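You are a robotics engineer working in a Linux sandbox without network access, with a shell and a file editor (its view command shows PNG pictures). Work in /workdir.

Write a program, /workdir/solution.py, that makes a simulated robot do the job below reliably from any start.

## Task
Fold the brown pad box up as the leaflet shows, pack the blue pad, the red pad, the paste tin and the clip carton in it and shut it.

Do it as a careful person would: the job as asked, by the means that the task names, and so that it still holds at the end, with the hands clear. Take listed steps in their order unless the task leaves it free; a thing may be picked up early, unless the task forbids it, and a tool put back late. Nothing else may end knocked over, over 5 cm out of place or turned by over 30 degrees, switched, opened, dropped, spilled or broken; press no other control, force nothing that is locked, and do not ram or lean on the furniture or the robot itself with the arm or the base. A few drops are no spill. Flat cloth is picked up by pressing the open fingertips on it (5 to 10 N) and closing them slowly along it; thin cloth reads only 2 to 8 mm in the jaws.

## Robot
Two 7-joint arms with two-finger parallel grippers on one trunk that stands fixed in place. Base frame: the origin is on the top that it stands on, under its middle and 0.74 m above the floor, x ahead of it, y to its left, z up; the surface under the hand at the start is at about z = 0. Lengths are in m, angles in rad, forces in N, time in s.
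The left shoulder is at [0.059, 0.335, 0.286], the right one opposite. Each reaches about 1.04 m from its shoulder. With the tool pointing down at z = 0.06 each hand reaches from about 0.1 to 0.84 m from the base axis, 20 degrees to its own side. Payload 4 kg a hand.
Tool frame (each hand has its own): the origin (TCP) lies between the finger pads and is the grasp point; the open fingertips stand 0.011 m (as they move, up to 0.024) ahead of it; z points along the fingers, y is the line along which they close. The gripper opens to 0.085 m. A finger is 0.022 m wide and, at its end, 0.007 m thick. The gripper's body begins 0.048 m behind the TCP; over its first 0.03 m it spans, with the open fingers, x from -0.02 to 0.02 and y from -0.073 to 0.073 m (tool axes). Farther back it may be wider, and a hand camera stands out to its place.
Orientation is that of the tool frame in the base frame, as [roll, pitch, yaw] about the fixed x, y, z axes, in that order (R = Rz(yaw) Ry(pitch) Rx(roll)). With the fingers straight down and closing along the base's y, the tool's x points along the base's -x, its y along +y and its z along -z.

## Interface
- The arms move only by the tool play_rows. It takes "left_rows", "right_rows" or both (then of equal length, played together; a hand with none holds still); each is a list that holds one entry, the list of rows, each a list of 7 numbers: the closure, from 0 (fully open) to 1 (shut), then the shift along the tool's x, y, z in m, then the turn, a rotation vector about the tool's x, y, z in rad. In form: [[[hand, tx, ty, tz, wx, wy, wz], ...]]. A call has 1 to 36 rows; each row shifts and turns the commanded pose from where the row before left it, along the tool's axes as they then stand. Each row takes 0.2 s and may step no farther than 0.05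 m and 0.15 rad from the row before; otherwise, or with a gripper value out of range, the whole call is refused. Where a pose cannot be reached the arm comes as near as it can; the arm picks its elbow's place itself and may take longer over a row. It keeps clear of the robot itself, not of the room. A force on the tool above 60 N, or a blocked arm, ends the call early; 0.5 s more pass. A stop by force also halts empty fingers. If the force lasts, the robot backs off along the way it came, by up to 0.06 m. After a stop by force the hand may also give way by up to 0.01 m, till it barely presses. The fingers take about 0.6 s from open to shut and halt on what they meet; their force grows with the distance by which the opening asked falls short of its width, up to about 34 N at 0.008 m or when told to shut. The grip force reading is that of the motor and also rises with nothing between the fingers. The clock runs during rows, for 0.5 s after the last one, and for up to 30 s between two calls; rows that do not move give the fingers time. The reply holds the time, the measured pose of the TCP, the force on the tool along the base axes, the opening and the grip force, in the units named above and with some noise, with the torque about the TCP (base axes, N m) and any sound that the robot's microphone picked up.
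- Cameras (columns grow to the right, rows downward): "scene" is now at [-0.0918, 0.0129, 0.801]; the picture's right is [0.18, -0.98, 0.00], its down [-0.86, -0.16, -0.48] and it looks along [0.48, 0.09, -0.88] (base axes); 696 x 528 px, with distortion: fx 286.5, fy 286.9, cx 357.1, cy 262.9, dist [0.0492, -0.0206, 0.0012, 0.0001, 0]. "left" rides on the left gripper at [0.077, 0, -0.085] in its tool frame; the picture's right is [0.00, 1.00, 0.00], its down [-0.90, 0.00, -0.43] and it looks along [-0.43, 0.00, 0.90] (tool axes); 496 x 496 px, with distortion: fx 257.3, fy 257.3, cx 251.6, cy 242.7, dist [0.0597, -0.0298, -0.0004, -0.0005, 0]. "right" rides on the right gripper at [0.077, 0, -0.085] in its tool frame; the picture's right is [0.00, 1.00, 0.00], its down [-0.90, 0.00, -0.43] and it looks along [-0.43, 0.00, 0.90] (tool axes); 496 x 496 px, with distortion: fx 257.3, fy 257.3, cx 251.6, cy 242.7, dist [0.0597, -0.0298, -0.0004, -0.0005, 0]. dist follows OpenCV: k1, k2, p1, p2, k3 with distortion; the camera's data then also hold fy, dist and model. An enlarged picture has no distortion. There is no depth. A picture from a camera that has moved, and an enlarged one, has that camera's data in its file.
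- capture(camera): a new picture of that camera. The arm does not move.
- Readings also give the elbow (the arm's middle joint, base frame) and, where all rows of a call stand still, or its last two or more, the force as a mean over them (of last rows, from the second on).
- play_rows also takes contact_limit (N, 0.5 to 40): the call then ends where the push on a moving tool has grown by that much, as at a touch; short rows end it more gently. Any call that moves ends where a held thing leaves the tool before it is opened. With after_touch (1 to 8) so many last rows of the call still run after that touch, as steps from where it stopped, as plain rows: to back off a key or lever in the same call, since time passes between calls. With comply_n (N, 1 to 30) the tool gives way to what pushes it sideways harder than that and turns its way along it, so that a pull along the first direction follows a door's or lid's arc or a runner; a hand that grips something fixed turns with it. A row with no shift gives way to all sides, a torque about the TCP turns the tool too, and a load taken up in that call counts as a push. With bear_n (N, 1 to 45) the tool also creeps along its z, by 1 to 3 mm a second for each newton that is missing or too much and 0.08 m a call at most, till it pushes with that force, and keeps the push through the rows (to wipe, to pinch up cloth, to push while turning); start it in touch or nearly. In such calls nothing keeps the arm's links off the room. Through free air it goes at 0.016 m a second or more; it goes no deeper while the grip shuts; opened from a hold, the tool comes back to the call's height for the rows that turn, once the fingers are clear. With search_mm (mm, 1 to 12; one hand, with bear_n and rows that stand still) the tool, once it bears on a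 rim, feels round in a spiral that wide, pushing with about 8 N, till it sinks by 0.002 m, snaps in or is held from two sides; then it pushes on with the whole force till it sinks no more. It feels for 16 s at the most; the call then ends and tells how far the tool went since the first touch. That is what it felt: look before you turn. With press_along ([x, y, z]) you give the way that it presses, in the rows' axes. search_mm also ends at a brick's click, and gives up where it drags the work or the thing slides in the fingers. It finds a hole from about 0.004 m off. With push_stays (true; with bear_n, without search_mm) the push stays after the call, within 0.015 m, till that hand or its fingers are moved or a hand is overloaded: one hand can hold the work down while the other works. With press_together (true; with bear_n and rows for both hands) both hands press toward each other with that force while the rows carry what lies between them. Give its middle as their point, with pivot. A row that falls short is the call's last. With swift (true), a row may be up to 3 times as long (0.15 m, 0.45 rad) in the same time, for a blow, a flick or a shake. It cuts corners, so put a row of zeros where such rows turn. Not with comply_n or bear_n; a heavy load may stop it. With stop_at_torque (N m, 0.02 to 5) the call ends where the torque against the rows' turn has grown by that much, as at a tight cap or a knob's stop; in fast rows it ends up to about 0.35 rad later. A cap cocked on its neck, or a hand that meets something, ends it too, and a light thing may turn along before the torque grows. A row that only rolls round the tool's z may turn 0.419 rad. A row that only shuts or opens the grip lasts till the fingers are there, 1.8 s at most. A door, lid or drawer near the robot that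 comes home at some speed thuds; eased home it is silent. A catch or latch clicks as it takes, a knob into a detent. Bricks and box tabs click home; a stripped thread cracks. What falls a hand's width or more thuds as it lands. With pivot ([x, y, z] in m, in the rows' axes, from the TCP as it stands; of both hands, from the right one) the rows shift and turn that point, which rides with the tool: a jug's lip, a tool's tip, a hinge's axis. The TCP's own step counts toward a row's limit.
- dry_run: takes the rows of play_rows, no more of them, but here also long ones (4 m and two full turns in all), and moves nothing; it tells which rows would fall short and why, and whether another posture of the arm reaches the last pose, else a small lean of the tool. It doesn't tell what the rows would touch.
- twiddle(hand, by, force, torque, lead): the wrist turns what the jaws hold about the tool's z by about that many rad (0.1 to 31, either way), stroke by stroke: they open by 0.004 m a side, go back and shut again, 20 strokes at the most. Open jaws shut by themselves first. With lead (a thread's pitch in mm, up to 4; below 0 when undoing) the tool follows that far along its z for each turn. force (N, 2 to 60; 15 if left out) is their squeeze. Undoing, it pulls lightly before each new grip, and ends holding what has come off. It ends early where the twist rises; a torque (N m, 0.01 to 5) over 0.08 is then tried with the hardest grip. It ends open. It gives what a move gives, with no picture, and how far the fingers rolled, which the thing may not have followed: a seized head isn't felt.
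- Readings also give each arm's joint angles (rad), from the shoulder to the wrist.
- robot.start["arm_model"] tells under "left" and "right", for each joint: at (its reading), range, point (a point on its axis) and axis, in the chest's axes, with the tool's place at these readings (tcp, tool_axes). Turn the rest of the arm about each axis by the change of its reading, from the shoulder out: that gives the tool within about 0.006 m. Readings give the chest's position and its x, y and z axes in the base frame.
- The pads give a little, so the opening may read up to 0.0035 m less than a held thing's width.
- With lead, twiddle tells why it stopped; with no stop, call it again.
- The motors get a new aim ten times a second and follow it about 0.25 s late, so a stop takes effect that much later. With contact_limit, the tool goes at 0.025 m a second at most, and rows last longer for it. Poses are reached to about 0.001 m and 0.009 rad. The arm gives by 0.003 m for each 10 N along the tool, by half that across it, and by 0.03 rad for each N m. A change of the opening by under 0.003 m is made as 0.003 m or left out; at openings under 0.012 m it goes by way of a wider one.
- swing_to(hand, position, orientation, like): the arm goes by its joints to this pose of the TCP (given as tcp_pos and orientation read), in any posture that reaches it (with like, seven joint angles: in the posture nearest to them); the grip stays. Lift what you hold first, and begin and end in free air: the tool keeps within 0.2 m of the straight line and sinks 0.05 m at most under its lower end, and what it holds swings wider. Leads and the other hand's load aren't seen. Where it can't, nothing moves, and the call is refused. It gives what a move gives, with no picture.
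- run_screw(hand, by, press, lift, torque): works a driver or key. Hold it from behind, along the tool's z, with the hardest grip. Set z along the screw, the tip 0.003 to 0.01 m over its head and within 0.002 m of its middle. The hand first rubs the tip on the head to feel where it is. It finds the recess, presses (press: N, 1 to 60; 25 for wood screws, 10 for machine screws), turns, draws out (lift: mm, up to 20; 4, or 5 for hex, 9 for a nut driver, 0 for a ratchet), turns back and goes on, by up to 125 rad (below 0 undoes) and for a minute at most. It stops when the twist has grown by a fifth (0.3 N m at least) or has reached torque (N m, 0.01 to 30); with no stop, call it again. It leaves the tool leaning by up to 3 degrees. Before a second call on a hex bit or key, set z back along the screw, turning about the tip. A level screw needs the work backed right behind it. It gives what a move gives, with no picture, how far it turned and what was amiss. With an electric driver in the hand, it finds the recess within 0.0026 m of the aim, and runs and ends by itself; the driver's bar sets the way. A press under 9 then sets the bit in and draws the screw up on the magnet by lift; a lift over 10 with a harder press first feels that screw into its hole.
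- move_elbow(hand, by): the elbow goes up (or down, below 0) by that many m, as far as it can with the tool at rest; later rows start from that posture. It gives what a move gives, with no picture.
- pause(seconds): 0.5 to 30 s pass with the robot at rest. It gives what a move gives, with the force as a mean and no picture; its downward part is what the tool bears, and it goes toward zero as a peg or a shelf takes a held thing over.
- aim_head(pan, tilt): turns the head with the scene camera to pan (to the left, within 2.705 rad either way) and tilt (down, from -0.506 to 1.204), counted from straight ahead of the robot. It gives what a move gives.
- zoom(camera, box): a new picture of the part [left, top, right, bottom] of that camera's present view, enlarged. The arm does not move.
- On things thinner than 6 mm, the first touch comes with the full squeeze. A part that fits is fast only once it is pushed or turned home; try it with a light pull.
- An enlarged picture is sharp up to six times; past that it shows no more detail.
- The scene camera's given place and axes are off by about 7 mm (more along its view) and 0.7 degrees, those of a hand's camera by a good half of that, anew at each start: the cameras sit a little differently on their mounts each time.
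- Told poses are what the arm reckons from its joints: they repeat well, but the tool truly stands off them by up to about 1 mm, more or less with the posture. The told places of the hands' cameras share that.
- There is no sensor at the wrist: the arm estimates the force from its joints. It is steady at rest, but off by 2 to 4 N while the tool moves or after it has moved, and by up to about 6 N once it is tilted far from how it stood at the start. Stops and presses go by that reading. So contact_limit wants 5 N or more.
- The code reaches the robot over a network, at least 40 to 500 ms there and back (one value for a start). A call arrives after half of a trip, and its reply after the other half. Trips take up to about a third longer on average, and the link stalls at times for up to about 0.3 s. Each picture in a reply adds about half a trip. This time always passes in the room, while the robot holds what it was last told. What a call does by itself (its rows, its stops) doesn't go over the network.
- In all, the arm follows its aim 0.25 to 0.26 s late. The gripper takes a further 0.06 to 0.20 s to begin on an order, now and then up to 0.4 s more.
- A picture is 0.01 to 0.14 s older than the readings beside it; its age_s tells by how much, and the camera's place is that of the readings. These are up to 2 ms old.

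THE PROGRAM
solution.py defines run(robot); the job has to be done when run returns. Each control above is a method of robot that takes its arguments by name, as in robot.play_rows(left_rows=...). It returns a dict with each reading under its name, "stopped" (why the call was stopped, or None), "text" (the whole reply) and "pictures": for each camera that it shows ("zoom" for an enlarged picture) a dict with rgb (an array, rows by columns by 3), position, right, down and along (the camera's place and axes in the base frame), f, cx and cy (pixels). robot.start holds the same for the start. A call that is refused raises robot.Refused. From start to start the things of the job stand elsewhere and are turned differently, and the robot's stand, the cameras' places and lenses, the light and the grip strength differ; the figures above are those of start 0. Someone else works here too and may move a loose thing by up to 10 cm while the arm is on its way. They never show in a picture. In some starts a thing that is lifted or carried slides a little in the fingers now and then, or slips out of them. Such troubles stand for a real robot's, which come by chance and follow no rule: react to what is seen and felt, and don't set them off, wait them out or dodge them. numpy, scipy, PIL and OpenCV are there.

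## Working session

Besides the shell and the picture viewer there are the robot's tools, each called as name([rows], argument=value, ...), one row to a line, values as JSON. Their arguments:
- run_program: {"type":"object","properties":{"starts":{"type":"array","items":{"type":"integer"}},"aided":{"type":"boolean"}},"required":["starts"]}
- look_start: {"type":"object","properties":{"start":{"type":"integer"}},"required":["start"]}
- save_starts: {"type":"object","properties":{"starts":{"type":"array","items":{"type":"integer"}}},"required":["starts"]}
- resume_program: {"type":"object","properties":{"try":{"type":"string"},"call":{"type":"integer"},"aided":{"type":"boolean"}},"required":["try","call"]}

Start 0 reads:
t: 0.0
left_tcp_pos: [0.4161, 0.5491, 0.2723]
left_orientation: [-3.142, 0.0, 3.142]
left_contact_force: [0.0, 0.0, 0.0]
left_moment: [0.0, 0.0, 0.0]
left_gripper_width: 0.0851
left_grip_force: 0.2
left_joint angles: [-0.14, 0.314, 0.559, 1.637, -0.173, 1.241, -2.409]
left_elbow: [0.1912, 0.3551, 0.6851]
right_tcp_pos: [0.3761, -0.0183, 0.321]
right_orientation: [-3.141, 0.0, -3.142]
right_contact_force: [0.0, 0.0, 0.0]
right_moment: [0.0, 0.0, 0.0]
right_gripper_width: 0.0851
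right_grip_force: 0.0
right_joint angles: [0.738, 0.326, -0.052, 1.419, 0.017, 1.398, 2.349]
right_elbow: [0.1631, -0.2439, 0.685]
chest position: [0.0, -0.0, 0.2859]
chest axes: [[1.0, -0.0002, 0.0], [0.0002, 1.0, 0.0], [0.0, 0.0, 1.0]]
head pan, tilt: [0.187, 1.065]
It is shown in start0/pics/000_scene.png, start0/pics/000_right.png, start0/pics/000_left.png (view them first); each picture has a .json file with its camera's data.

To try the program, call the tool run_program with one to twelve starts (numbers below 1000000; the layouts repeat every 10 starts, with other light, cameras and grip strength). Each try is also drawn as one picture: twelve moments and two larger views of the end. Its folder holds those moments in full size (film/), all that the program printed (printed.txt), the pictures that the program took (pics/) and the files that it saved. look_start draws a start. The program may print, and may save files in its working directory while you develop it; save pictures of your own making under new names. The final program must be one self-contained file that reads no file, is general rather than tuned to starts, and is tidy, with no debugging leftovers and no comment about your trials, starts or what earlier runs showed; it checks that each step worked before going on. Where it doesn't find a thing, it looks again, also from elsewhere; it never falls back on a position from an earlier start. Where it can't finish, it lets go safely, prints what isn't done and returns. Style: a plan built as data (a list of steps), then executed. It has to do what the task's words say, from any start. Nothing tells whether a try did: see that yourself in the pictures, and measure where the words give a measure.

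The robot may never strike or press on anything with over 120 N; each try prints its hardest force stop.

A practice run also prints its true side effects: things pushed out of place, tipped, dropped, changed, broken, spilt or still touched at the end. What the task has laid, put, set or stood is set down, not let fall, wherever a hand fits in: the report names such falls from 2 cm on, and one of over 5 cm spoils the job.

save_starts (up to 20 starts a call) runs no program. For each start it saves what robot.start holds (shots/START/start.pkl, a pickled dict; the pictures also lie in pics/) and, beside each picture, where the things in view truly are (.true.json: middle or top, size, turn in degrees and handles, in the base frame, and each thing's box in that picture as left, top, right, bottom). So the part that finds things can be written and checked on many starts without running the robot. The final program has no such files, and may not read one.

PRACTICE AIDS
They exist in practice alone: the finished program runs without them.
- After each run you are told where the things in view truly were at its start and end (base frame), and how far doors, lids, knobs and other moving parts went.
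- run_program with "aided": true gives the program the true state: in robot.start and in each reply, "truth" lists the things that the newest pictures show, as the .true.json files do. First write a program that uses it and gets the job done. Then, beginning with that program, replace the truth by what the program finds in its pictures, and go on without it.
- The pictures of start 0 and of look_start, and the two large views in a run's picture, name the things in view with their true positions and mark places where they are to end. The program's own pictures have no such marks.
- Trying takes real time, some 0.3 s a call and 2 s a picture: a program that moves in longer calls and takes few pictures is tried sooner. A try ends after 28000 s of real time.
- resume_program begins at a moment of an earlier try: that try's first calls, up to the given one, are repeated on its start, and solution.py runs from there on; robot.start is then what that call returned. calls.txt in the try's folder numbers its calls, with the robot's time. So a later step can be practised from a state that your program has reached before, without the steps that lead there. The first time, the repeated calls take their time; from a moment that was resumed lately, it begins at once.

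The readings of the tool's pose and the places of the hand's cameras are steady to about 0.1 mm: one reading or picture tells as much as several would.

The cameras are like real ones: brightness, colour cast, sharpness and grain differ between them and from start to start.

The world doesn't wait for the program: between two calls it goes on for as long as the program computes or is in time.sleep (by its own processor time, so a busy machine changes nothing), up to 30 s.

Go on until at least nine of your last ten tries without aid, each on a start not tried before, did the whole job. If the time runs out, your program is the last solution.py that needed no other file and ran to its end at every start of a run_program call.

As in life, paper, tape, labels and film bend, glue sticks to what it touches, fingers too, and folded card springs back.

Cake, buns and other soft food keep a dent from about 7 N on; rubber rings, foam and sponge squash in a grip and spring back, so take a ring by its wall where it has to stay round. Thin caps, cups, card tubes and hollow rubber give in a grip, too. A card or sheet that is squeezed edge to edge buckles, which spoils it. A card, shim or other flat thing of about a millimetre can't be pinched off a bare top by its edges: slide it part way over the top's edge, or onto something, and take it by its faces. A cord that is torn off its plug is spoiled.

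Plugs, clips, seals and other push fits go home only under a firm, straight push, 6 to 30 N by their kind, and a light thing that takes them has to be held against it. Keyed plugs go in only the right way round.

```bash
cd /workdir; ls -laR . | head -50; cat start0/pics/*.json; nproc; free -g; python3 -c "import cv2, scipy, numpy; print(cv2.__version__, scipy.__version__, numpy.__version__)"
```

```text
.:
total 16
drwxr-xr-x  4 agent agent 4096 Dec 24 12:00 .
drwxr-xr-x 22 root  root  4096 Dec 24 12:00 ..
drwxr-xr-x  2 agent agent 4096 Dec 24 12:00 pics
drwxr-xr-x  3 agent agent 4096 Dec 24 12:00 start0

./pics:
total 8
drwxr-xr-x 2 agent agent 4096 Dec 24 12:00 .
drwxr-xr-x 4 agent agent 4096 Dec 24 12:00 ..

./start0:
total 12
drwxr-xr-x 3 agent agent 4096 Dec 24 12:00 .
drwxr-xr-x 4 agent agent 4096 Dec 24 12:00 ..
drwxr-xr-x 2 agent agent 4096 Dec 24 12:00 pics

./start0/pics:
total 1216
drwxr-xr-x 2 agent agent   4096 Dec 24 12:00 .
drwxr-xr-x 3 agent agent   4096 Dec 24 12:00 ..
-rw-r--r-- 1 agent agent    273 Jan  1  1970 000_left.json
-rw-r--r-- 1 agent agent 311392 Jan  1  1970 000_left.png
-rw-r--r-- 1 agent agent    277 Jan  1  1970 000_right.json
-rw-r--r-- 1 agent agent 357701 Jan  1  1970 000_right.png
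-rw-r--r-- 1 agent agent    275 Jan  1  1970 000_scene.json
-rw-r--r-- 1 agent agent 546429 Jan  1  1970 000_scene.png
{"position": [0.3388, 0.5488, 0.3579], "right": [0.0013, 1.0, 0.0005], "down": [0.9033, -0.0014, 0.4292], "along": [0.4292, -0.0, -0.9033], "f": 257.3, "cx": 251.6, "cy": 242.7, "fy": 257.3, "dist": [0.0597, -0.0298, -0.0004, -0.0005, 0], "model": "radial", "age_s": 0.072}{"position": [0.2995, -0.0179, 0.4055], "right": [0.0018, 1.0, -0.0001], "down": [0.9027, -0.0016, 0.4304], "along": [0.4304, -0.0009, -0.9027], "f": 257.3, "cx": 251.6, "cy": 242.7, "fy": 257.3, "dist": [0.0597, -0.0298, -0.0004, -0.0005, 0], "model": "radial", "age_s": 0.08}{"position": [-0.0918, 0.0129, 0.801], "right": [0.1849, -0.9828, 0.0], "down": [-0.8599, -0.1618, -0.4842], "along": [0.4758, 0.0895, -0.875], "f": 286.5, "cx": 357.1, "cy": 262.9, "fy": 286.9, "dist": [0.0492, -0.0206, 0.0012, 0.0001, 0], "model": "radial", "age_s": 0.085}2
               total        used        free      shared  buff/cache   available
Mem:               3           0           3           0           0           3
Swap:              0           0           0
4.12.0 1.16.1 2.3.5
```

View /workdir/start0/pics/000_scene.png

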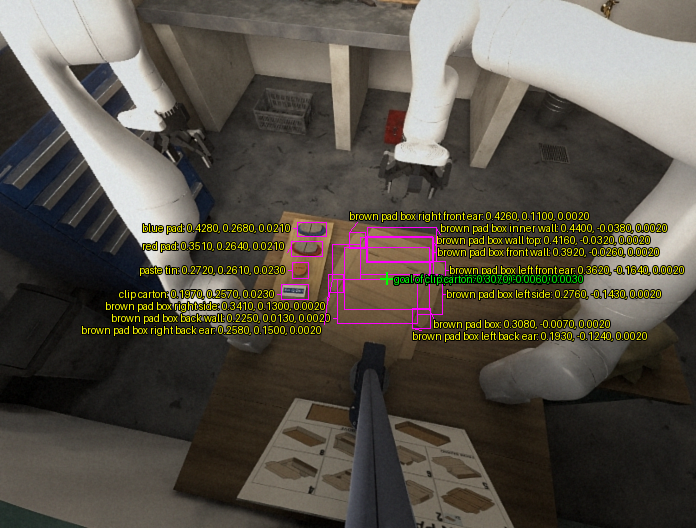

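View /workdir/start0/pics/000_right.png

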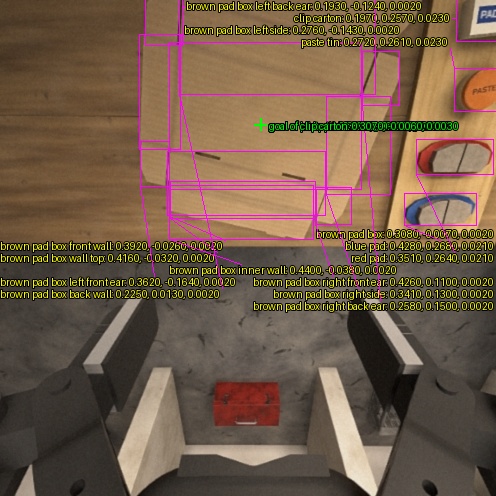

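View /workdir/start0/pics/000_left.png

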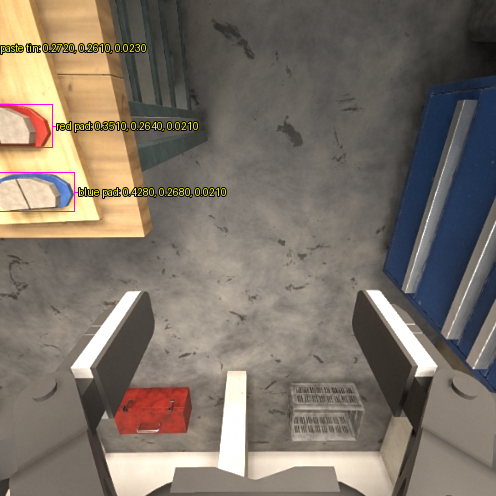

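save_starts(starts=[0,1,2,3,4,5,6,7,8,9,10,11,12,13,14,15,16,17,18,19])

```text
shots/0: start.pkl, pics/000_scene.true.json, pics/000_right.true.json, pics/000_left.true.json
shots/1: start.pkl, pics/000_scene.true.json, pics/000_right.true.json, pics/000_left.true.json
shots/2: start.pkl, pics/000_scene.true.json, pics/000_right.true.json, pics/000_left.true.json
shots/3: start.pkl, pics/000_scene.true.json, pics/000_right.true.json, pics/000_left.true.json
shots/4: start.pkl, pics/000_scene.true.json, pics/000_right.true.json, pics/000_left.true.json
shots/5: start.pkl, pics/000_scene.true.json, pics/000_right.true.json, pics/000_left.true.json
shots/6: start.pkl, pics/000_scene.true.json, pics/000_right.true.json, pics/000_left.true.json
shots/7: start.pkl, pics/000_scene.true.json, pics/000_right.true.json, pics/000_left.true.json
shots/8: start.pkl, pics/000_scene.true.json, pics/000_right.true.json, pics/000_left.true.json
shots/9: start.pkl, pics/000_scene.true.json, pics/000_right.true.json, pics/000_left.true.json
shots/10: start.pkl, pics/000_scene.true.json, pics/000_right.true.json, pics/000_left.true.json
shots/11: start.pkl, pics/000_scene.true.json, pics/000_right.true.json, pics/000_left.true.json
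shots/12: start.pkl, pics/000_scene.true.json, pics/000_right.true.json, pics/000_left.true.json
shots/13: start.pkl, pics/000_scene.true.json, pics/000_right.true.json, pics/000_left.true.json
shots/14: start.pkl, pics/000_scene.true.json, pics/000_right.true.json, pics/000_left.true.json
shots/15: start.pkl, pics/000_scene.true.json, pics/000_right.true.json, pics/000_left.true.json
shots/16: start.pkl, pics/000_scene.true.json, pics/000_right.true.json, pics/000_left.true.json
shots/17: start.pkl, pics/000_scene.true.json, pics/000_right.true.json, pics/000_left.true.json
shots/18: start.pkl, pics/000_scene.true.json, pics/000_right.true.json, pics/000_left.true.json
shots/19: start.pkl, pics/000_scene.true.json, pics/000_right.true.json, pics/000_left.true.json
```

```bash
cd /workdir; ls shots/0 shots/0/pics; python3 -c "
import json
d=json.load(open('shots/0/pics/000_scene.true.json'))
print(type(d))
for t in (d if isinstance(d,list) else d.items()): print(t)
"; python3 -c "
import pickle
d=pickle.load(open('shots/0/start.pkl','rb'))
for k,v in d.items():
    if k!='pictures': print(k,':',v)
for k,v in d['pictures'].items(): print(k,{a:(b if a!='rgb' else b.shape) for a,b in v.items()})
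"
```

```text
shots/0:
pics
start.pkl

shots/0/pics:
000_left.json
000_left.png
000_left.true.json
000_right.json
000_right.png
000_right.true.json
000_scene.json
000_scene.png
000_scene.true.json
<class 'dict'>
('time_s', 0.0)
('things', [{'name': 'brown pad box', 'centre': [0.308, -0.007, 0.002], 'size': [0.238, 0.128, 0.003], 'yaw': 77.0, 'tilt': 0, 'foot_top_z': [0.0, 0.003], 'box': [344, 247, 429, 309]}, {'name': 'blue pad', 'centre': [0.428, 0.268, 0.021], 'size': [0.098, 0.045, 0.018], 'yaw': 95.0, 'tilt': 0, 'foot_top_z': [0.012, 0.03], 'box': [297, 222, 326, 236]}, {'name': 'brown pad box inside', 'top': [0.307, -0.006, 0.003], 'size': [0.211, 0.091], 'yaw': 77.0}, {'name': 'red pad', 'centre': [0.351, 0.264, 0.021], 'size': [0.098, 0.045, 0.018], 'yaw': 90.0, 'tilt': 0, 'foot_top_z': [0.012, 0.03], 'box': [291, 241, 322, 256]}, {'name': 'paste tin', 'centre': [0.272, 0.261, 0.023], 'size': [0.044, 0.044, 0.022], 'yaw': 101.0, 'tilt': 0, 'foot_top_z': [0.012, 0.034], 'box': [292, 262, 308, 278]}, {'name': 'clip carton', 'centre': [0.197, 0.257, 0.023], 'size': [0.07, 0.036, 0.022], 'yaw': 97.0, 'tilt': 0, 'foot_top_z': [0.012, 0.034], 'box': [281, 284, 308, 299]}, {'name': 'brown pad box front wall', 'centre': [0.392, -0.026, 0.002], 'moves': 'turns', 'axis': [-0.23, -0.97, 0.0], 'pivot': [0.371, -0.021, 0.002], 'now': -0.0, 'shut_open': [90.0, 0.0], 'box': [360, 237, 433, 274]}, {'name': 'brown pad box wall top', 'centre': [0.416, -0.032, 0.002], 'moves': 'turns', 'axis': [-0.23, -0.97, 0.0], 'pivot': [0.413, -0.031, 0.002], 'now': -0.0, 'shut_open': [90.0, 0.0], 'box': [366, 236, 432, 262]}, {'name': 'brown pad box inner wall', 'centre': [0.44, -0.038, 0.002], 'handles': [[0.453, -0.041, 0.002]], 'moves': 'turns', 'axis': [-0.23, -0.97, 0.0], 'pivot': [0.419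, -0.033, 0.002], 'now': -0.0, 'shut_open': [90.0, 0.0], 'box': [367, 227, 436, 261]}, {'name': 'brown pad box right front ear', 'centre': [0.426, 0.11, 0.002], 'handles': [[0.446, 0.101, 0.002]], 'moves': 'turns', 'axis': [-0.23, -0.97, 0.0], 'pivot': [0.4, 0.117, 0.002], 'now': -0.0, 'shut_open': [90.0, 0.0], 'box': [349, 232, 365, 248]}, {'name': 'brown pad box left front ear', 'centre': [0.362, -0.164, 0.002], 'handles': [[0.384, -0.16, 0.002]], 'moves': 'turns', 'axis': [-0.23, -0.97, 0.0], 'pivot': [0.335, -0.158, 0.002], 'now': -0.0, 'shut_open': [90.0, 0.0], 'box': [430, 261, 445, 280]}, {'name': 'brown pad box right side', 'centre': [0.341, 0.13, 0.002], 'moves': 'turns', 'axis': [0.97, -0.23, 0.0], 'pivot': [0.336, 0.109, 0.002], 'now': 0.0, 'shut_open': [90.0, 0.0], 'box': [332, 244, 360, 279]}, {'name': 'brown pad box back wall', 'centre': [0.225, 0.013, 0.002], 'moves': 'turns', 'axis': [0.23, 0.97, 0.0], 'pivot': [0.246, 0.008, 0.002], 'now': -0.0, 'shut_open': [90.0, 0.0], 'box': [337, 279, 417, 323]}, {'name': 'brown pad box left side', 'centre': [0.276, -0.143, 0.002], 'moves': 'turns', 'axis': [-0.97, 0.23, 0.0], 'pivot': [0.281, -0.122, 0.002], 'now': 0.0, 'shut_open': [90.0, 0.0], 'box': [417, 274, 442, 314]}, {'name': 'brown pad box right back ear', 'centre': [0.258, 0.15, 0.002], 'handles': [[0.239, 0.15, 0.002]], 'moves': 'turns', 'axis': [0.23, 0.97, 0.0], 'pivot': [0.282, 0.145, 0.002], 'now': 0.0, 'shut_open': [90.0, 0.0], 'box': [328, 274, 343, 292]}, {'name': 'brown pad box left back ear', 'centre': [0.193, -0.124, 0.002], 'handles': [[0.178, -0.111, 0.002]], 'moves': 'turns', 'axis': [0.23, 0.97, 0.0], 'pivot': [0.217, -0.13, 0.002], 'now': 0.0, 'shut_open': [90.0, 0.0], 'box': [412, 308, 430, 328]}])
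stopped : None
text : t: 0.0
left_tcp_pos: [0.4161, 0.5491, 0.2723]
left_orientation: [-3.142, 0.0, 3.142]
left_contact_force: [0.0, 0.0, 0.0]
left_moment: [0.0, 0.0, 0.0]
left_gripper_width: 0.0851
left_grip_force: 0.2
left_joint angles: [-0.14, 0.314, 0.559, 1.637, -0.173, 1.241, -2.409]
left_elbow: [0.1912, 0.3551, 0.6851]
right_tcp_pos: [0.3761, -0.0183, 0.321]
right_orientation: [-3.141, 0.0, -3.142]
right_contact_force: [0.0, 0.0, 0.0]
right_moment: [0.0, 0.0, 0.0]
right_gripper_width: 0.0851
right_grip_force: 0.0
right_joint angles: [0.738, 0.326, -0.052, 1.419, 0.017, 1.398, 2.349]
right_elbow: [0.1631, -0.2439, 0.685]
chest position: [0.0, -0.0, 0.2859]
chest axes: [[1.0, -0.0002, 0.0], [0.0002, 1.0, 0.0], [0.0, 0.0, 1.0]]
head pan, tilt: [0.187, 1.065]
t : 0.0
left_tcp_pos : [0.4161, 0.5491, 0.2723]
left_orientation : [-3.142, 0.0, 3.142]
left_contact_force : [0.0, 0.0, 0.0]
left_moment : [0.0, 0.0, 0.0]
left_gripper_width : 0.0851
left_grip_force : 0.2
left_joint angles : [-0.14, 0.314, 0.559, 1.637, -0.173, 1.241, -2.409]
left_elbow : [0.1912, 0.3551, 0.6851]
right_tcp_pos : [0.3761, -0.0183, 0.321]
right_orientation : [-3.141, 0.0, -3.142]
right_contact_force : [0.0, 0.0, 0.0]
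right_moment : [0.0, 0.0, 0.0]
right_gripper_width : 0.0851
right_grip_force : 0.0
right_joint angles : [0.738, 0.326, -0.052, 1.419, 0.017, 1.398, 2.349]
right_elbow : [0.1631, -0.2439, 0.685]
chest position : [0.0, -0.0, 0.2859]
chest axes : [[1.0, -0.0002, 0.0], [0.0002, 1.0, 0.0], [0.0, 0.0, 1.0]]
head pan, tilt : [0.187, 1.065]
arm_model : {'left': {'at': [-0.1398, 0.31416, 0.55868, 1.63677, -0.17296, 1.24093, -2.40873], 'range': [[-3.05433, 3.05433], [-2.19911, 2.19911], [-3.05433, 3.05433], [0.03491, 2.53073], [-3.05433, 3.05433], [-2.04204, 2.04204], [-3.05433, 3.05433]], 'point': [[0.06, 0.33, -0.1283], [0.0593, 0.3353, 0.0], [0.1227, 0.3507, 0.2001], [0.191, 0.3549, 0.3992], [0.3415, 0.4819, 0.3306], [0.4161, 0.5488, 0.2963], [0.4161, 0.5488, 0.1288]], 'axis': [[0.0, 0.0, -1.0], [-0.1394, 0.9902, 0.0], [0.3059, 0.0431, 0.9511], [-0.6175, 0.7694, 0.1638], [0.703, 0.6331, -0.324], [-0.669, 0.7433, 0.0009], [-0.0007, 0.0006, -1.0]], 'slides': [False, False, False, False, False, False, False], 'tcp': [0.416, 0.5489, -0.0132], 'tool_axes': [[-1.0, 0.0, 0.0007], [0.0, 1.0, 0.0006], [-0.0007, 0.0006, -1.0]]}, 'right': {'at': [0.7388, 0.32585, -0.05236, 1.41843, 0.01745, 1.39766, 2.34974], 'range': [[-3.05433, 3.05433], [-2.19911, 2.19911], [-3.05433, 3.05433], [0.03491, 2.53073], [-3.05433, 3.05433], [-2.04204, 2.04204], [-3.05433, 3.05433]], 'point': [[0.06, -0.33, -0.1283], [0.0636, -0.334, 0.0], [0.1177, -0.2933, 0.1993], [0.163, -0.2435, 0.3988], [0.3028, -0.093, 0.363], [0.376, -0.0187, 0.3448], [0.3759, -0.0185, 0.1773]], 'axis': [[0.0, 0.0, 1.0], [-0.6734, 0.7393, 0.0], [-0.2366, -0.2155, -0.9474], [-0.7091, 0.7049, 0.0167], [-0.6925, -0.7006, 0.1721], [-0.7113, 0.7029, -0.0004], [-0.0004, 0.0001, 1.0]], 'slides': [False, False, False, False, False, False, False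], 'tcp': [0.376, -0.0186, 0.0353], 'tool_axes': [[-1.0, 0.0006, -0.0004], [0.0006, 1.0, -0.0001], [0.0004, -0.0001, -1.0]]}}
scene {'position': array([-0.0918,  0.0129,  0.801 ]), 'right': array([ 0.1849, -0.9828,  0.    ]), 'down': array([-0.8599, -0.1618, -0.4842]), 'along': array([ 0.4758,  0.0895, -0.875 ]), 'f': 286.5, 'cx': 357.1, 'cy': 262.9, 'fy': 286.9, 'dist': array([ 0.0492, -0.0206,  0.0012,  0.0001,  0.    ]), 'model': 'radial', 'age_s': 0.085, 'rgb': (528, 696, 3)}
right {'position': array([ 0.2995, -0.0179,  0.4055]), 'right': array([ 1.8e-03,  1.0e+00, -1.0e-04]), 'down': array([ 0.9027, -0.0016,  0.4304]), 'along': array([ 4.304e-01, -9.000e-04, -9.027e-01]), 'f': 257.3, 'cx': 251.6, 'cy': 242.7, 'fy': 257.3, 'dist': array([ 0.0597, -0.0298, -0.0004, -0.0005,  0.    ]), 'model': 'radial', 'age_s': 0.08, 'rgb': (496, 496, 3)}
left {'position': array([0.3388, 0.5488, 0.3579]), 'right': array([1.3e-03, 1.0e+00, 5.0e-04]), 'down': array([ 0.9033, -0.0014,  0.4292]), 'along': array([ 0.4292, -0.    , -0.9033]), 'f': 257.3, 'cx': 251.6, 'cy': 242.7, 'fy': 257.3, 'dist': array([ 0.0597, -0.0298, -0.0004, -0.0005,  0.    ]), 'model': 'radial', 'age_s': 0.072, 'rgb': (496, 496, 3)}
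```

```bash
cd /workdir; mkdir -p dev; python3 -c "
import pickle, numpy as np, cv2
ims=[]
for s in range(10):
    d=pickle.load(open(f'shots/{s}/start.pkl','rb'))
    ims.append(cv2.resize(d['pictures']['scene']['rgb'],(522,396),interpolation=cv2.INTER_AREA))
    print(s, np.round(d['pictures']['scene']['position'],3), d['left_tcp_pos'], d['right_tcp_pos'], d.get('head pan, tilt'))
ims+= [ims[0]*0]*2
M=np.vstack([np.hstack(ims[i*3:i*3+3]) for i in range(4)])
cv2.imwrite('dev/scenes.png',M[:,:,::-1])
"
```

```text
0 [-0.092  0.013  0.801] [0.4161, 0.5491, 0.2723] [0.3761, -0.0183, 0.321] [0.187, 1.065]
1 [-0.093  0.005  0.799] [0.4506, 0.4362, 0.2446] [0.3726, 0.0471, 0.2404] [0.07, 1.093]
2 [-0.094  0.015  0.799] [0.4815, 0.5781, 0.2429] [0.3765, 0.0165, 0.2798] [0.223, 1.089]
3 [-0.1   -0.009  0.793] [0.4434, 0.1228, 0.2398] [0.5496, -0.3689, 0.2535] [-0.155, 1.183]
4 [-0.101  0.034  0.8  ] [0.481, 0.4402, 0.2667] [0.4591, -0.023, 0.2476] [0.522, 1.079]
5 [-0.111 -0.033  0.792] [0.5433, 0.0117, 0.2877] [0.4523, -0.3795, 0.3422] [-0.602, 1.201]
6 [-0.094  0.001  0.798] [0.4578, 0.4294, 0.3285] [0.3764, -0.0075, 0.2733] [0.016, 1.103]
7 [-0.11  -0.032  0.793] [0.4588, 0.0248, 0.2445] [0.4283, -0.3349, 0.2587] [-0.571, 1.192]
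8 [-0.096 -0.     0.796] [0.4409, 0.1303, 0.2677] [0.4866, -0.2427, 0.3204] [-0.009, 1.141]
9 [-0.091  0.007  0.801] [0.4112, 0.462, 0.2696] [0.376, 0.0139, 0.3236] [0.103, 1.07]
```

View /workdir/dev/scenes.png

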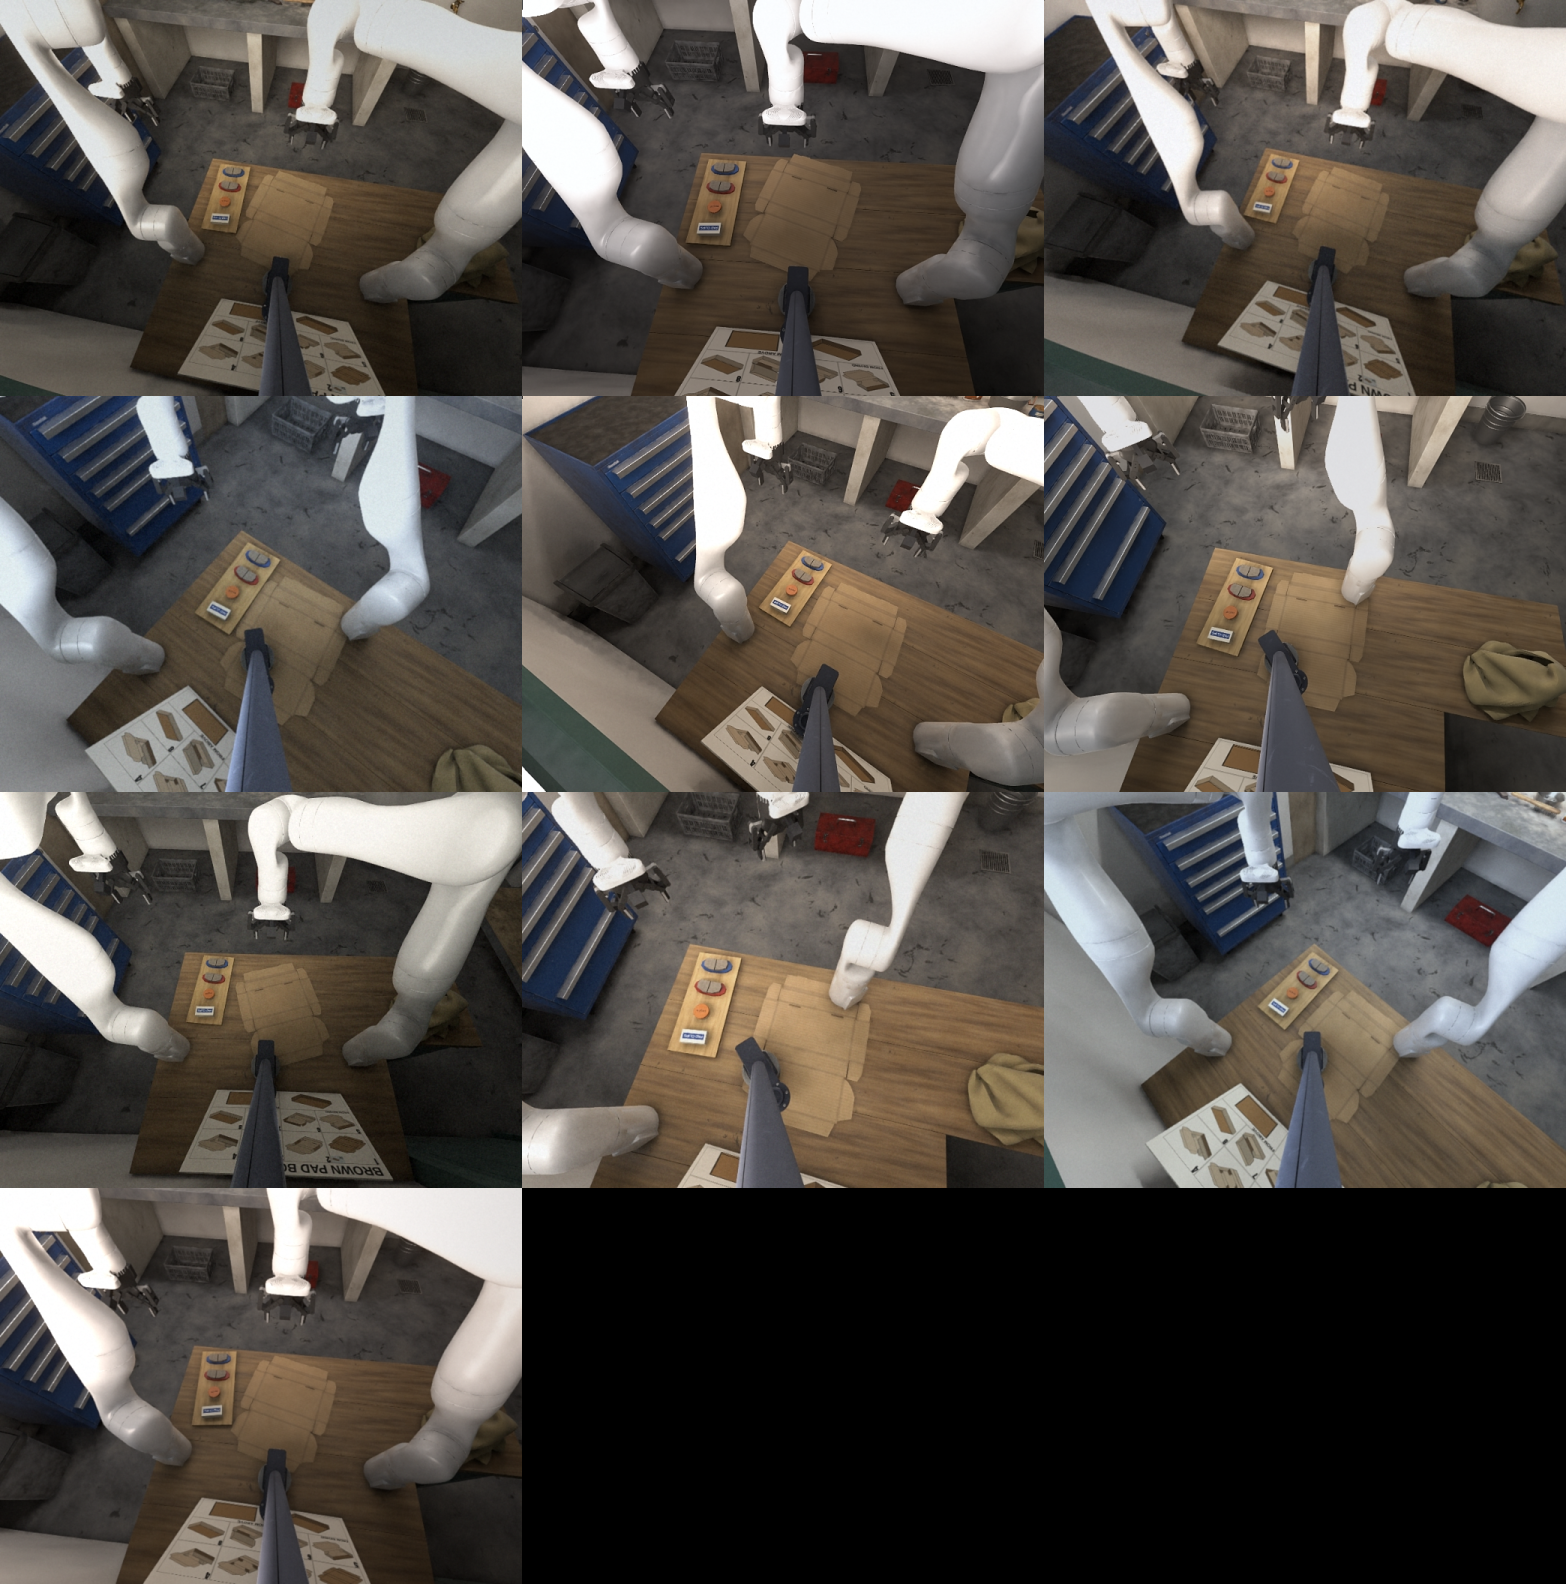

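```bash
cd /workdir; python3 -c "
import json
for s in range(20):
    d=json.load(open(f'shots/{s}/pics/000_scene.true.json'))
    print('--',s)
    for t in d['things']:
        if 'size' in t and 'inside' not in t['name']: print('  ',t['name'],t.get('centre'),t['size'],t['yaw'], end=';')
    print()
    print('    ',[(t['name'][14:],t['centre']) for t in d['things'] if t['name'].endswith('inner wall')], len(d['things']))
"
```

```text
-- 0
   brown pad box [0.308, -0.007, 0.002] [0.238, 0.128, 0.003] 77.0;   blue pad [0.428, 0.268, 0.021] [0.098, 0.045, 0.018] 95.0;   red pad [0.351, 0.264, 0.021] [0.098, 0.045, 0.018] 90.0;   paste tin [0.272, 0.261, 0.023] [0.044, 0.044, 0.022] 101.0;   clip carton [0.197, 0.257, 0.023] [0.07, 0.036, 0.022] 97.0;
     [('inner wall', [0.44, -0.038, 0.002])] 16
-- 1
   brown pad box [0.333, -0.024, 0.002] [0.238, 0.128, 0.003] 72.0;   blue pad [0.421, 0.281, 0.021] [0.098, 0.045, 0.018] 91.0;   red pad [0.344, 0.281, 0.021] [0.098, 0.045, 0.018] 86.0;   paste tin [0.265, 0.282, 0.023] [0.044, 0.044, 0.022] 97.0;   clip carton [0.19, 0.283, 0.023] [0.07, 0.036, 0.022] 93.0;   pad kit board [0.305, 0.282, 0.006] [0.14, 0.32, 0.012] 89.0;
     [('inner wall', [0.462, -0.065, 0.002])] 16
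-- 2
   brown pad box [0.294, -0.037, 0.002] [0.238, 0.128, 0.003] 79.0;   blue pad [0.418, 0.28, 0.021] [0.098, 0.045, 0.018] 90.0;   red pad [0.341, 0.283, 0.021] [0.098, 0.045, 0.018] 85.0;   paste tin [0.261, 0.285, 0.023] [0.044, 0.044, 0.022] 96.0;   clip carton [0.186, 0.288, 0.023] [0.07, 0.036, 0.022] 92.0;
     [('inner wall', [0.427, -0.062, 0.002])] 16
-- 3
   brown pad box [0.077, -0.127, 0.002] [0.238, 0.128, 0.003] 51.0;   blue pad [0.344, -0.049, 0.021] [0.098, 0.045, 0.018] 51.0;   red pad [0.286, 0.001, 0.021] [0.098, 0.045, 0.018] 46.0;   paste tin [0.226, 0.053, 0.023] [0.044, 0.044, 0.022] 57.0;   clip carton [0.169, 0.102, 0.023] [0.07, 0.036, 0.022] 53.0;   pad kit board [0.256, 0.027, 0.006] [0.14, 0.32, 0.012] 49.0;
     [] 10
-- 4
   brown pad box [0.264, -0.018, 0.002] [0.238, 0.128, 0.003] 92.0;   blue pad [0.43, 0.238, 0.021] [0.098, 0.045, 0.018] 89.0;   red pad [0.353, 0.242, 0.021] [0.098, 0.045, 0.018] 84.0;   paste tin [0.274, 0.246, 0.023] [0.044, 0.044, 0.022] 95.0;   clip carton [0.199, 0.249, 0.023] [0.07, 0.036, 0.022] 91.0;   pad kit board [0.314, 0.244, 0.006] [0.14, 0.32, 0.012] 87.0;
     [('inner wall', [0.399, -0.014, 0.002])] 16
-- 5
   brown pad box [0.047, -0.164, 0.002] [0.238, 0.128, 0.003] 45.0;   blue pad [0.316, -0.062, 0.021] [0.098, 0.045, 0.018] 41.0;   red pad [0.268, -0.002, 0.021] [0.098, 0.045, 0.018] 36.0;   paste tin [0.218, 0.059, 0.023] [0.044, 0.044, 0.022] 47.0;   clip carton [0.171, 0.118, 0.023] [0.07, 0.036, 0.022] 43.0;   pad kit board [0.243, 0.028, 0.006] [0.14, 0.32, 0.012] 39.0;
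     [] 7
-- 6
   brown pad box [0.272, -0.043, 0.002] [0.238, 0.128, 0.003] 106.0;   blue pad [0.43, 0.229, 0.021] [0.098, 0.045, 0.018] 88.0;   red pad [0.353, 0.234, 0.021] [0.098, 0.045, 0.018] 83.0;   paste tin [0.274, 0.239, 0.023] [0.044, 0.044, 0.022] 94.0;   clip carton [0.199, 0.243, 0.023] [0.07, 0.036, 0.022] 90.0;
     [('inner wall', [0.402, -0.005, 0.002])] 16
-- 7
   brown pad box [0.021, -0.182, 0.002] [0.238, 0.128, 0.003] 43.0;   blue pad [0.354, -0.043, 0.021] [0.098, 0.045, 0.018] 50.0;   red pad [0.297, 0.009, 0.021] [0.098, 0.045, 0.018] 45.0;   paste tin [0.238, 0.062, 0.023] [0.044, 0.044, 0.022] 56.0;   clip carton [0.183, 0.113, 0.023] [0.07, 0.036, 0.022] 52.0;   pad kit board [0.268, 0.035, 0.006] [0.14, 0.32, 0.012] 48.0;
     [('inner wall', [0.113, -0.281, 0.002])] 12
-- 8
   brown pad box [0.072, -0.135, 0.002] [0.238, 0.128, 0.003] 48.0;   blue pad [0.359, -0.025, 0.021] [0.098, 0.045, 0.018] 52.0;   red pad [0.3, 0.024, 0.021] [0.098, 0.045, 0.018] 47.0;   paste tin [0.239, 0.075, 0.023] [0.044, 0.044, 0.022] 58.0;   clip carton [0.181, 0.123, 0.023] [0.07, 0.036, 0.022] 54.0;   pad kit board [0.27, 0.05, 0.006] [0.14, 0.32, 0.012] 50.0;
     [('inner wall', [0.172, -0.226, 0.002])] 11
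-- 9
   brown pad box [0.305, -0.03, 0.002] [0.238, 0.128, 0.003] 75.0;   blue pad [0.431, 0.267, 0.021] [0.098, 0.045, 0.018] 99.0;   red pad [0.354, 0.258, 0.021] [0.098, 0.045, 0.018] 94.0;   paste tin [0.275, 0.248, 0.023] [0.044, 0.044, 0.022] 105.0;   clip carton [0.201, 0.24, 0.023] [0.07, 0.036, 0.022] 101.0;   pad kit board [0.315, 0.253, 0.006] [0.14, 0.32, 0.012] 97.0;
     [('inner wall', [0.436, -0.064, 0.002])] 16
-- 10
   brown pad box [0.308, -0.007, 0.002] [0.238, 0.128, 0.003] 77.0;   blue pad [0.428, 0.268, 0.021] [0.098, 0.045, 0.018] 95.0;   red pad [0.351, 0.264, 0.021] [0.098, 0.045, 0.018] 90.0;   paste tin [0.272, 0.261, 0.023] [0.044, 0.044, 0.022] 101.0;   clip carton [0.197, 0.257, 0.023] [0.07, 0.036, 0.022] 97.0;
     [('inner wall', [0.44, -0.038, 0.002])] 16
-- 11
   brown pad box [0.333, -0.024, 0.002] [0.238, 0.128, 0.003] 72.0;   blue pad [0.421, 0.281, 0.021] [0.098, 0.045, 0.018] 91.0;   red pad [0.344, 0.281, 0.021] [0.098, 0.045, 0.018] 86.0;   paste tin [0.265, 0.282, 0.023] [0.044, 0.044, 0.022] 97.0;   clip carton [0.19, 0.283, 0.023] [0.07, 0.036, 0.022] 93.0;
     [('inner wall', [0.462, -0.065, 0.002])] 16
-- 12
   brown pad box [0.294, -0.037, 0.002] [0.238, 0.128, 0.003] 79.0;   blue pad [0.418, 0.28, 0.021] [0.098, 0.045, 0.018] 90.0;   red pad [0.341, 0.283, 0.021] [0.098, 0.045, 0.018] 85.0;   paste tin [0.261, 0.285, 0.023] [0.044, 0.044, 0.022] 96.0;   clip carton [0.186, 0.288, 0.023] [0.07, 0.036, 0.022] 92.0;
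     [('inner wall', [0.427, -0.062, 0.002])] 16
-- 13
   brown pad box [0.077, -0.127, 0.002] [0.238, 0.128, 0.003] 51.0;   blue pad [0.344, -0.049, 0.021] [0.098, 0.045, 0.018] 51.0;   red pad [0.286, 0.001, 0.021] [0.098, 0.045, 0.018] 46.0;   paste tin [0.226, 0.053, 0.023] [0.044, 0.044, 0.022] 57.0;   clip carton [0.169, 0.102, 0.023] [0.07, 0.036, 0.022] 53.0;   pad kit board [0.256, 0.027, 0.006] [0.14, 0.32, 0.012] 49.0;
     [('inner wall', [0.182, -0.212, 0.002])] 11
-- 14
   brown pad box [0.264, -0.018, 0.002] [0.238, 0.128, 0.003] 92.0;   blue pad [0.43, 0.238, 0.021] [0.098, 0.045, 0.018] 89.0;   red pad [0.353, 0.242, 0.021] [0.098, 0.045, 0.018] 84.0;   paste tin [0.274, 0.246, 0.023] [0.044, 0.044, 0.022] 95.0;   clip carton [0.199, 0.249, 0.023] [0.07, 0.036, 0.022] 91.0;   pad kit board [0.314, 0.244, 0.006] [0.14, 0.32, 0.012] 87.0;
     [('inner wall', [0.399, -0.014, 0.002])] 16
-- 15
   brown pad box [0.047, -0.164, 0.002] [0.238, 0.128, 0.003] 45.0;   blue pad [0.316, -0.062, 0.021] [0.098, 0.045, 0.018] 41.0;   red pad [0.268, -0.002, 0.021] [0.098, 0.045, 0.018] 36.0;   paste tin [0.218, 0.059, 0.023] [0.044, 0.044, 0.022] 47.0;   clip carton [0.171, 0.118, 0.023] [0.07, 0.036, 0.022] 43.0;   pad kit board [0.243, 0.028, 0.006] [0.14, 0.32, 0.012] 39.0;
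     [('inner wall', [0.143, -0.26, 0.002])] 14
-- 16
   brown pad box [0.272, -0.043, 0.002] [0.238, 0.128, 0.003] 106.0;   blue pad [0.43, 0.229, 0.021] [0.098, 0.045, 0.018] 88.0;   red pad [0.353, 0.234, 0.021] [0.098, 0.045, 0.018] 83.0;   paste tin [0.274, 0.239, 0.023] [0.044, 0.044, 0.022] 94.0;   clip carton [0.199, 0.243, 0.023] [0.07, 0.036, 0.022] 90.0;   pad kit board [0.314, 0.236, 0.006] [0.14, 0.32, 0.012] 86.0;
     [('inner wall', [0.402, -0.005, 0.002])] 16
-- 17
   brown pad box [0.021, -0.182, 0.002] [0.238, 0.128, 0.003] 43.0;   blue pad [0.354, -0.043, 0.021] [0.098, 0.045, 0.018] 50.0;   red pad [0.297, 0.009, 0.021] [0.098, 0.045, 0.018] 45.0;   paste tin [0.238, 0.062, 0.023] [0.044, 0.044, 0.022] 56.0;   clip carton [0.183, 0.113, 0.023] [0.07, 0.036, 0.022] 52.0;   pad kit board [0.268, 0.035, 0.006] [0.14, 0.32, 0.012] 48.0;
     [('inner wall', [0.113, -0.281, 0.002])] 8
-- 18
   brown pad box [0.072, -0.135, 0.002] [0.238, 0.128, 0.003] 48.0;   blue pad [0.359, -0.025, 0.021] [0.098, 0.045, 0.018] 52.0;   red pad [0.3, 0.024, 0.021] [0.098, 0.045, 0.018] 47.0;   paste tin [0.239, 0.075, 0.023] [0.044, 0.044, 0.022] 58.0;   clip carton [0.181, 0.123, 0.023] [0.07, 0.036, 0.022] 54.0;   pad kit board [0.27, 0.05, 0.006] [0.14, 0.32, 0.012] 50.0;
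     [('inner wall', [0.172, -0.226, 0.002])] 13
-- 19
   brown pad box [0.305, -0.03, 0.002] [0.238, 0.128, 0.003] 75.0;   blue pad [0.431, 0.266, 0.021] [0.098, 0.045, 0.018] 99.0;   red pad [0.354, 0.258, 0.021] [0.098, 0.045, 0.018] 94.0;   paste tin [0.275, 0.248, 0.023] [0.044, 0.044, 0.022] 105.0;   clip carton [0.201, 0.24, 0.023] [0.07, 0.036, 0.022] 101.0;
     [('inner wall', [0.436, -0.064, 0.002])] 16
```

```bash
cd /workdir; cat > solution.py <<'EOF'
import numpy as np, cv2
def save(name, pic):
    cv2.imwrite(name, pic['rgb'][:, :, ::-1])
def run(robot):
    r = robot.aim_head(pan=2.2, tilt=1.2)
    print(r['text'])
    print(list(r['pictures'].keys()))
    r = robot.capture(camera='scene')
    print(r['text'])
    r = robot.aim_head(pan=0.0, tilt=1.2)
    r = robot.capture(camera='scene')
    r = robot.zoom(camera='scene', box=[200, 300, 500, 528])
    print(r['text'])
    print({k:(v if k!='rgb' else v.shape) for k,v in r['pictures']['zoom'].items()})
    r = robot.zoom(camera='scene', box=[250, 150, 500, 340])
    r = robot.zoom(camera='right', box=[100, 0, 400, 300])
    print({k:(v if k!='rgb' else v.shape) for k,v in r['pictures']['zoom'].items()})
EOF
```

```text
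(no output)
```

run_program(starts=[6], aided=true)

```text
start 6: the program ran to its end; ended at 7 s after 7 calls; force stops 0; side effects: none; picture: runs/002_start6/film.png
truly, at the start (base frame, m): brown pad box middle [0.272, -0.043, 0.002], turned 106.0 degrees; blue pad middle [0.43, 0.229, 0.021], turned 88.0 degrees; brown pad box inside top [0.271, -0.043, 0.003], turned 106.0 degrees; red pad middle [0.353, 0.234, 0.021], turned 83.0 degrees; paste tin middle [0.274, 0.239, 0.023], turned 94.0 degrees; clip carton middle [0.199, 0.243, 0.023], turned 90.0 degrees; brown pad box wall top middle [0.379, -0.012, 0.002], turned to -0.0 degrees (shut 90.0, open 0.0); brown pad box front wall middle [0.355, -0.019, 0.002], turned to -0.0 degrees (shut 90.0, open 0.0); brown pad box inner wall middle [0.402, -0.005, 0.002], turned to -0.0 degrees (shut 90.0, open 0.0); brown pad box right front ear middle [0.317, 0.117, 0.002], turned to -0.0 degrees (shut 90.0, open 0.0); brown pad box left front ear middle [0.396, -0.153, 0.002], turned to -0.0 degrees (shut 90.0, open 0.0); brown pad box right side middle [0.233, 0.092, 0.002], turned to 0.0 degrees (shut 90.0, open 0.0); brown pad box left side middle [0.311, -0.178, 0.002], turned to 0.0 degrees (shut 90.0, open 0.0); brown pad box back wall middle [0.19, -0.067, 0.002], turned to -0.0 degrees (shut 90.0, open 0.0); brown pad box right back ear middle [0.151, 0.068, 0.002], turned to 0.0 degrees (shut 90.0, open 0.0); brown pad box left back ear middle [0.23, -0.201, 0.002], turned to 0.0 degrees (shut 90.0, open 0.0)
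truly, at the end (base frame, m): brown pad box middle [0.272, -0.043, 0.002], turned 106.0 degrees; blue pad middle [0.43, 0.229, 0.021], turned 88.0 degrees; brown pad box inside top [0.271, -0.043, 0.003], turned 106.0 degrees; red pad middle [0.353, 0.234, 0.021], turned 83.0 degrees; paste tin middle [0.274, 0.239, 0.023], turned 94.0 degrees; clip carton middle [0.199, 0.243, 0.023], turned 90.0 degrees; brown pad box wall top middle [0.379, -0.012, 0.002], turned to -0.0 degrees (shut 90.0, open 0.0); brown pad box front wall middle [0.355, -0.019, 0.002], turned to -0.0 degrees (shut 90.0, open 0.0); brown pad box inner wall middle [0.402, -0.005, 0.002], turned to -0.0 degrees (shut 90.0, open 0.0); brown pad box right front ear middle [0.317, 0.117, 0.002], turned to -0.0 degrees (shut 90.0, open 0.0); brown pad box left front ear middle [0.396, -0.153, 0.002], turned to -0.0 degrees (shut 90.0, open 0.0); brown pad box right side middle [0.233, 0.092, 0.002], turned to 0.0 degrees (shut 90.0, open 0.0); brown pad box left side middle [0.311, -0.178, 0.002], turned to 0.0 degrees (shut 90.0, open 0.0); brown pad box back wall middle [0.19, -0.067, 0.002], turned to -0.0 degrees (shut 90.0, open 0.0); brown pad box right back ear middle [0.151, 0.068, 0.002], turned to 0.0 degrees (shut 90.0, open 0.0); brown pad box left back ear middle [0.23, -0.201, 0.002], turned to 0.0 degrees (shut 90.0, open 0.0)
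truly, parts that move: brown pad box wall top turns from 90 (shut) to 0 (open) degrees: -0 at the start, -0 to -0 on the way, -0 at the end; brown pad box front wall turns from 90 (shut) to 0 (open) degrees: -0 at the start, -0 to -0 on the way, -0 at the end; brown pad box inner wall turns from 90 (shut) to 0 (open) degrees: -0 at the start, -0 to -0 on the way, -0 at the end; brown pad box right front ear turns from 90 (shut) to 0 (open) degrees: -0 at the start, -0 to -0 on the way, -0 at the end; brown pad box left front ear turns from 90 (shut) to 0 (open) degrees: -0 at the start, -0 to -0 on the way, -0 at the end; brown pad box right side turns from 90 (shut) to 0 (open) degrees: 0 at the start, 0 to 0 on the way, 0 at the end; brown pad box left side turns from 90 (shut) to 0 (open) degrees: 0 at the start, 0 to 0 on the way, 0 at the end; brown pad box back wall turns from 90 (shut) to 0 (open) degrees: -0 at the start, -0 to -0 on the way, -0 at the end
t: 2.6
left_tcp_pos: [0.4577, 0.4295, 0.3285]
left_orientation: [-3.14, 0.002, 3.14]
left_contact_force: [0.2, 0.3, 0.4]
left_moment: [-0.04, 0.02, 0.0]
left_gripper_width: 0.0851
left_grip_force: 0.1
left_joint angles: [0.115, 0.248, 0.48, 1.525, -0.117, 1.396, -2.77]
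left_elbow: [0.166, 0.324, 0.693]
right_tcp_pos: [0.3764, -0.0075, 0.2733]
right_orientation: [3.142, 0.0, -3.142]
right_contact_force: [0.0, 0.0, 0.1]
right_moment: [0.01, 0.01, 0.0]
right_gripper_width: 0.0851
right_grip_force: 0.0
right_joint angles: [0.771, 0.372, -0.031, 1.51, 0.012, 1.262, 2.337]
right_elbow: [0.1731, -0.228, 0.678]
chest position: [-0.0, 0.0, 0.2858]
chest axes: [[1.0, 0.0, 0.0], [0.0, 1.0, 0.0], [0.0, 0.0, 1.0]]
head pan, tilt: [2.201, 1.201]
[]
taken
2.35 times; it has an f, cx and cy of its own
{'position': array([-1.012e-01,  1.000e-04,  7.924e-01]), 'right': array([ 0.0018, -1.    ,  0.    ]), 'down': array([-0.9319, -0.0017, -0.3626]), 'along': array([ 3.626e-01,  6.000e-04, -9.319e-01]), 'f': 657.2, 'cx': 364.1, 'cy': -83.3, 'age_s': 0.09, 'rgb': (524, 696, 3)}
{'position': array([ 0.2987, -0.0069,  0.3575]), 'right': array([9.e-04, 1.e+00, 2.e-03]), 'down': array([ 0.9027, -0.0016,  0.4304]), 'along': array([ 0.4304,  0.0014, -0.9027]), 'f': 433.1, 'cx': 250.2, 'cy': 398.1, 'age_s': 0.091, 'rgb': (496, 496, 3)}
```

```bash
cd /workdir; ls -R runs/002_start6; cat runs/002_start6/calls.txt
```

```text
runs/002_start6:
calls.txt
film
film.png
pics
printed.txt
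solution.py

runs/002_start6/film:
00_0s.png
01_0s.png
02_3s.png
03_3s.png
04_3s.png
05_3s.png
06_6s.png
07_6s.png
08_6s.png
09_6s.png
10_7s.png
11_7s.png

runs/002_start6/pics:
000_left.json
000_left.png
000_right.json
000_right.png
000_scene.json
000_scene.png
002_scene.json
002_scene.png
004_scene.json
004_scene.png
005_zoom.json
005_zoom.png
006_zoom.json
006_zoom.png
007_zoom.json
007_zoom.png
1 2.6 s aim_head
2 2.8 s capture
3 5.5 s aim_head
4 5.7 s capture
5 6.0 s zoom
6 6.3 s zoom
7 6.6 s zoom
```

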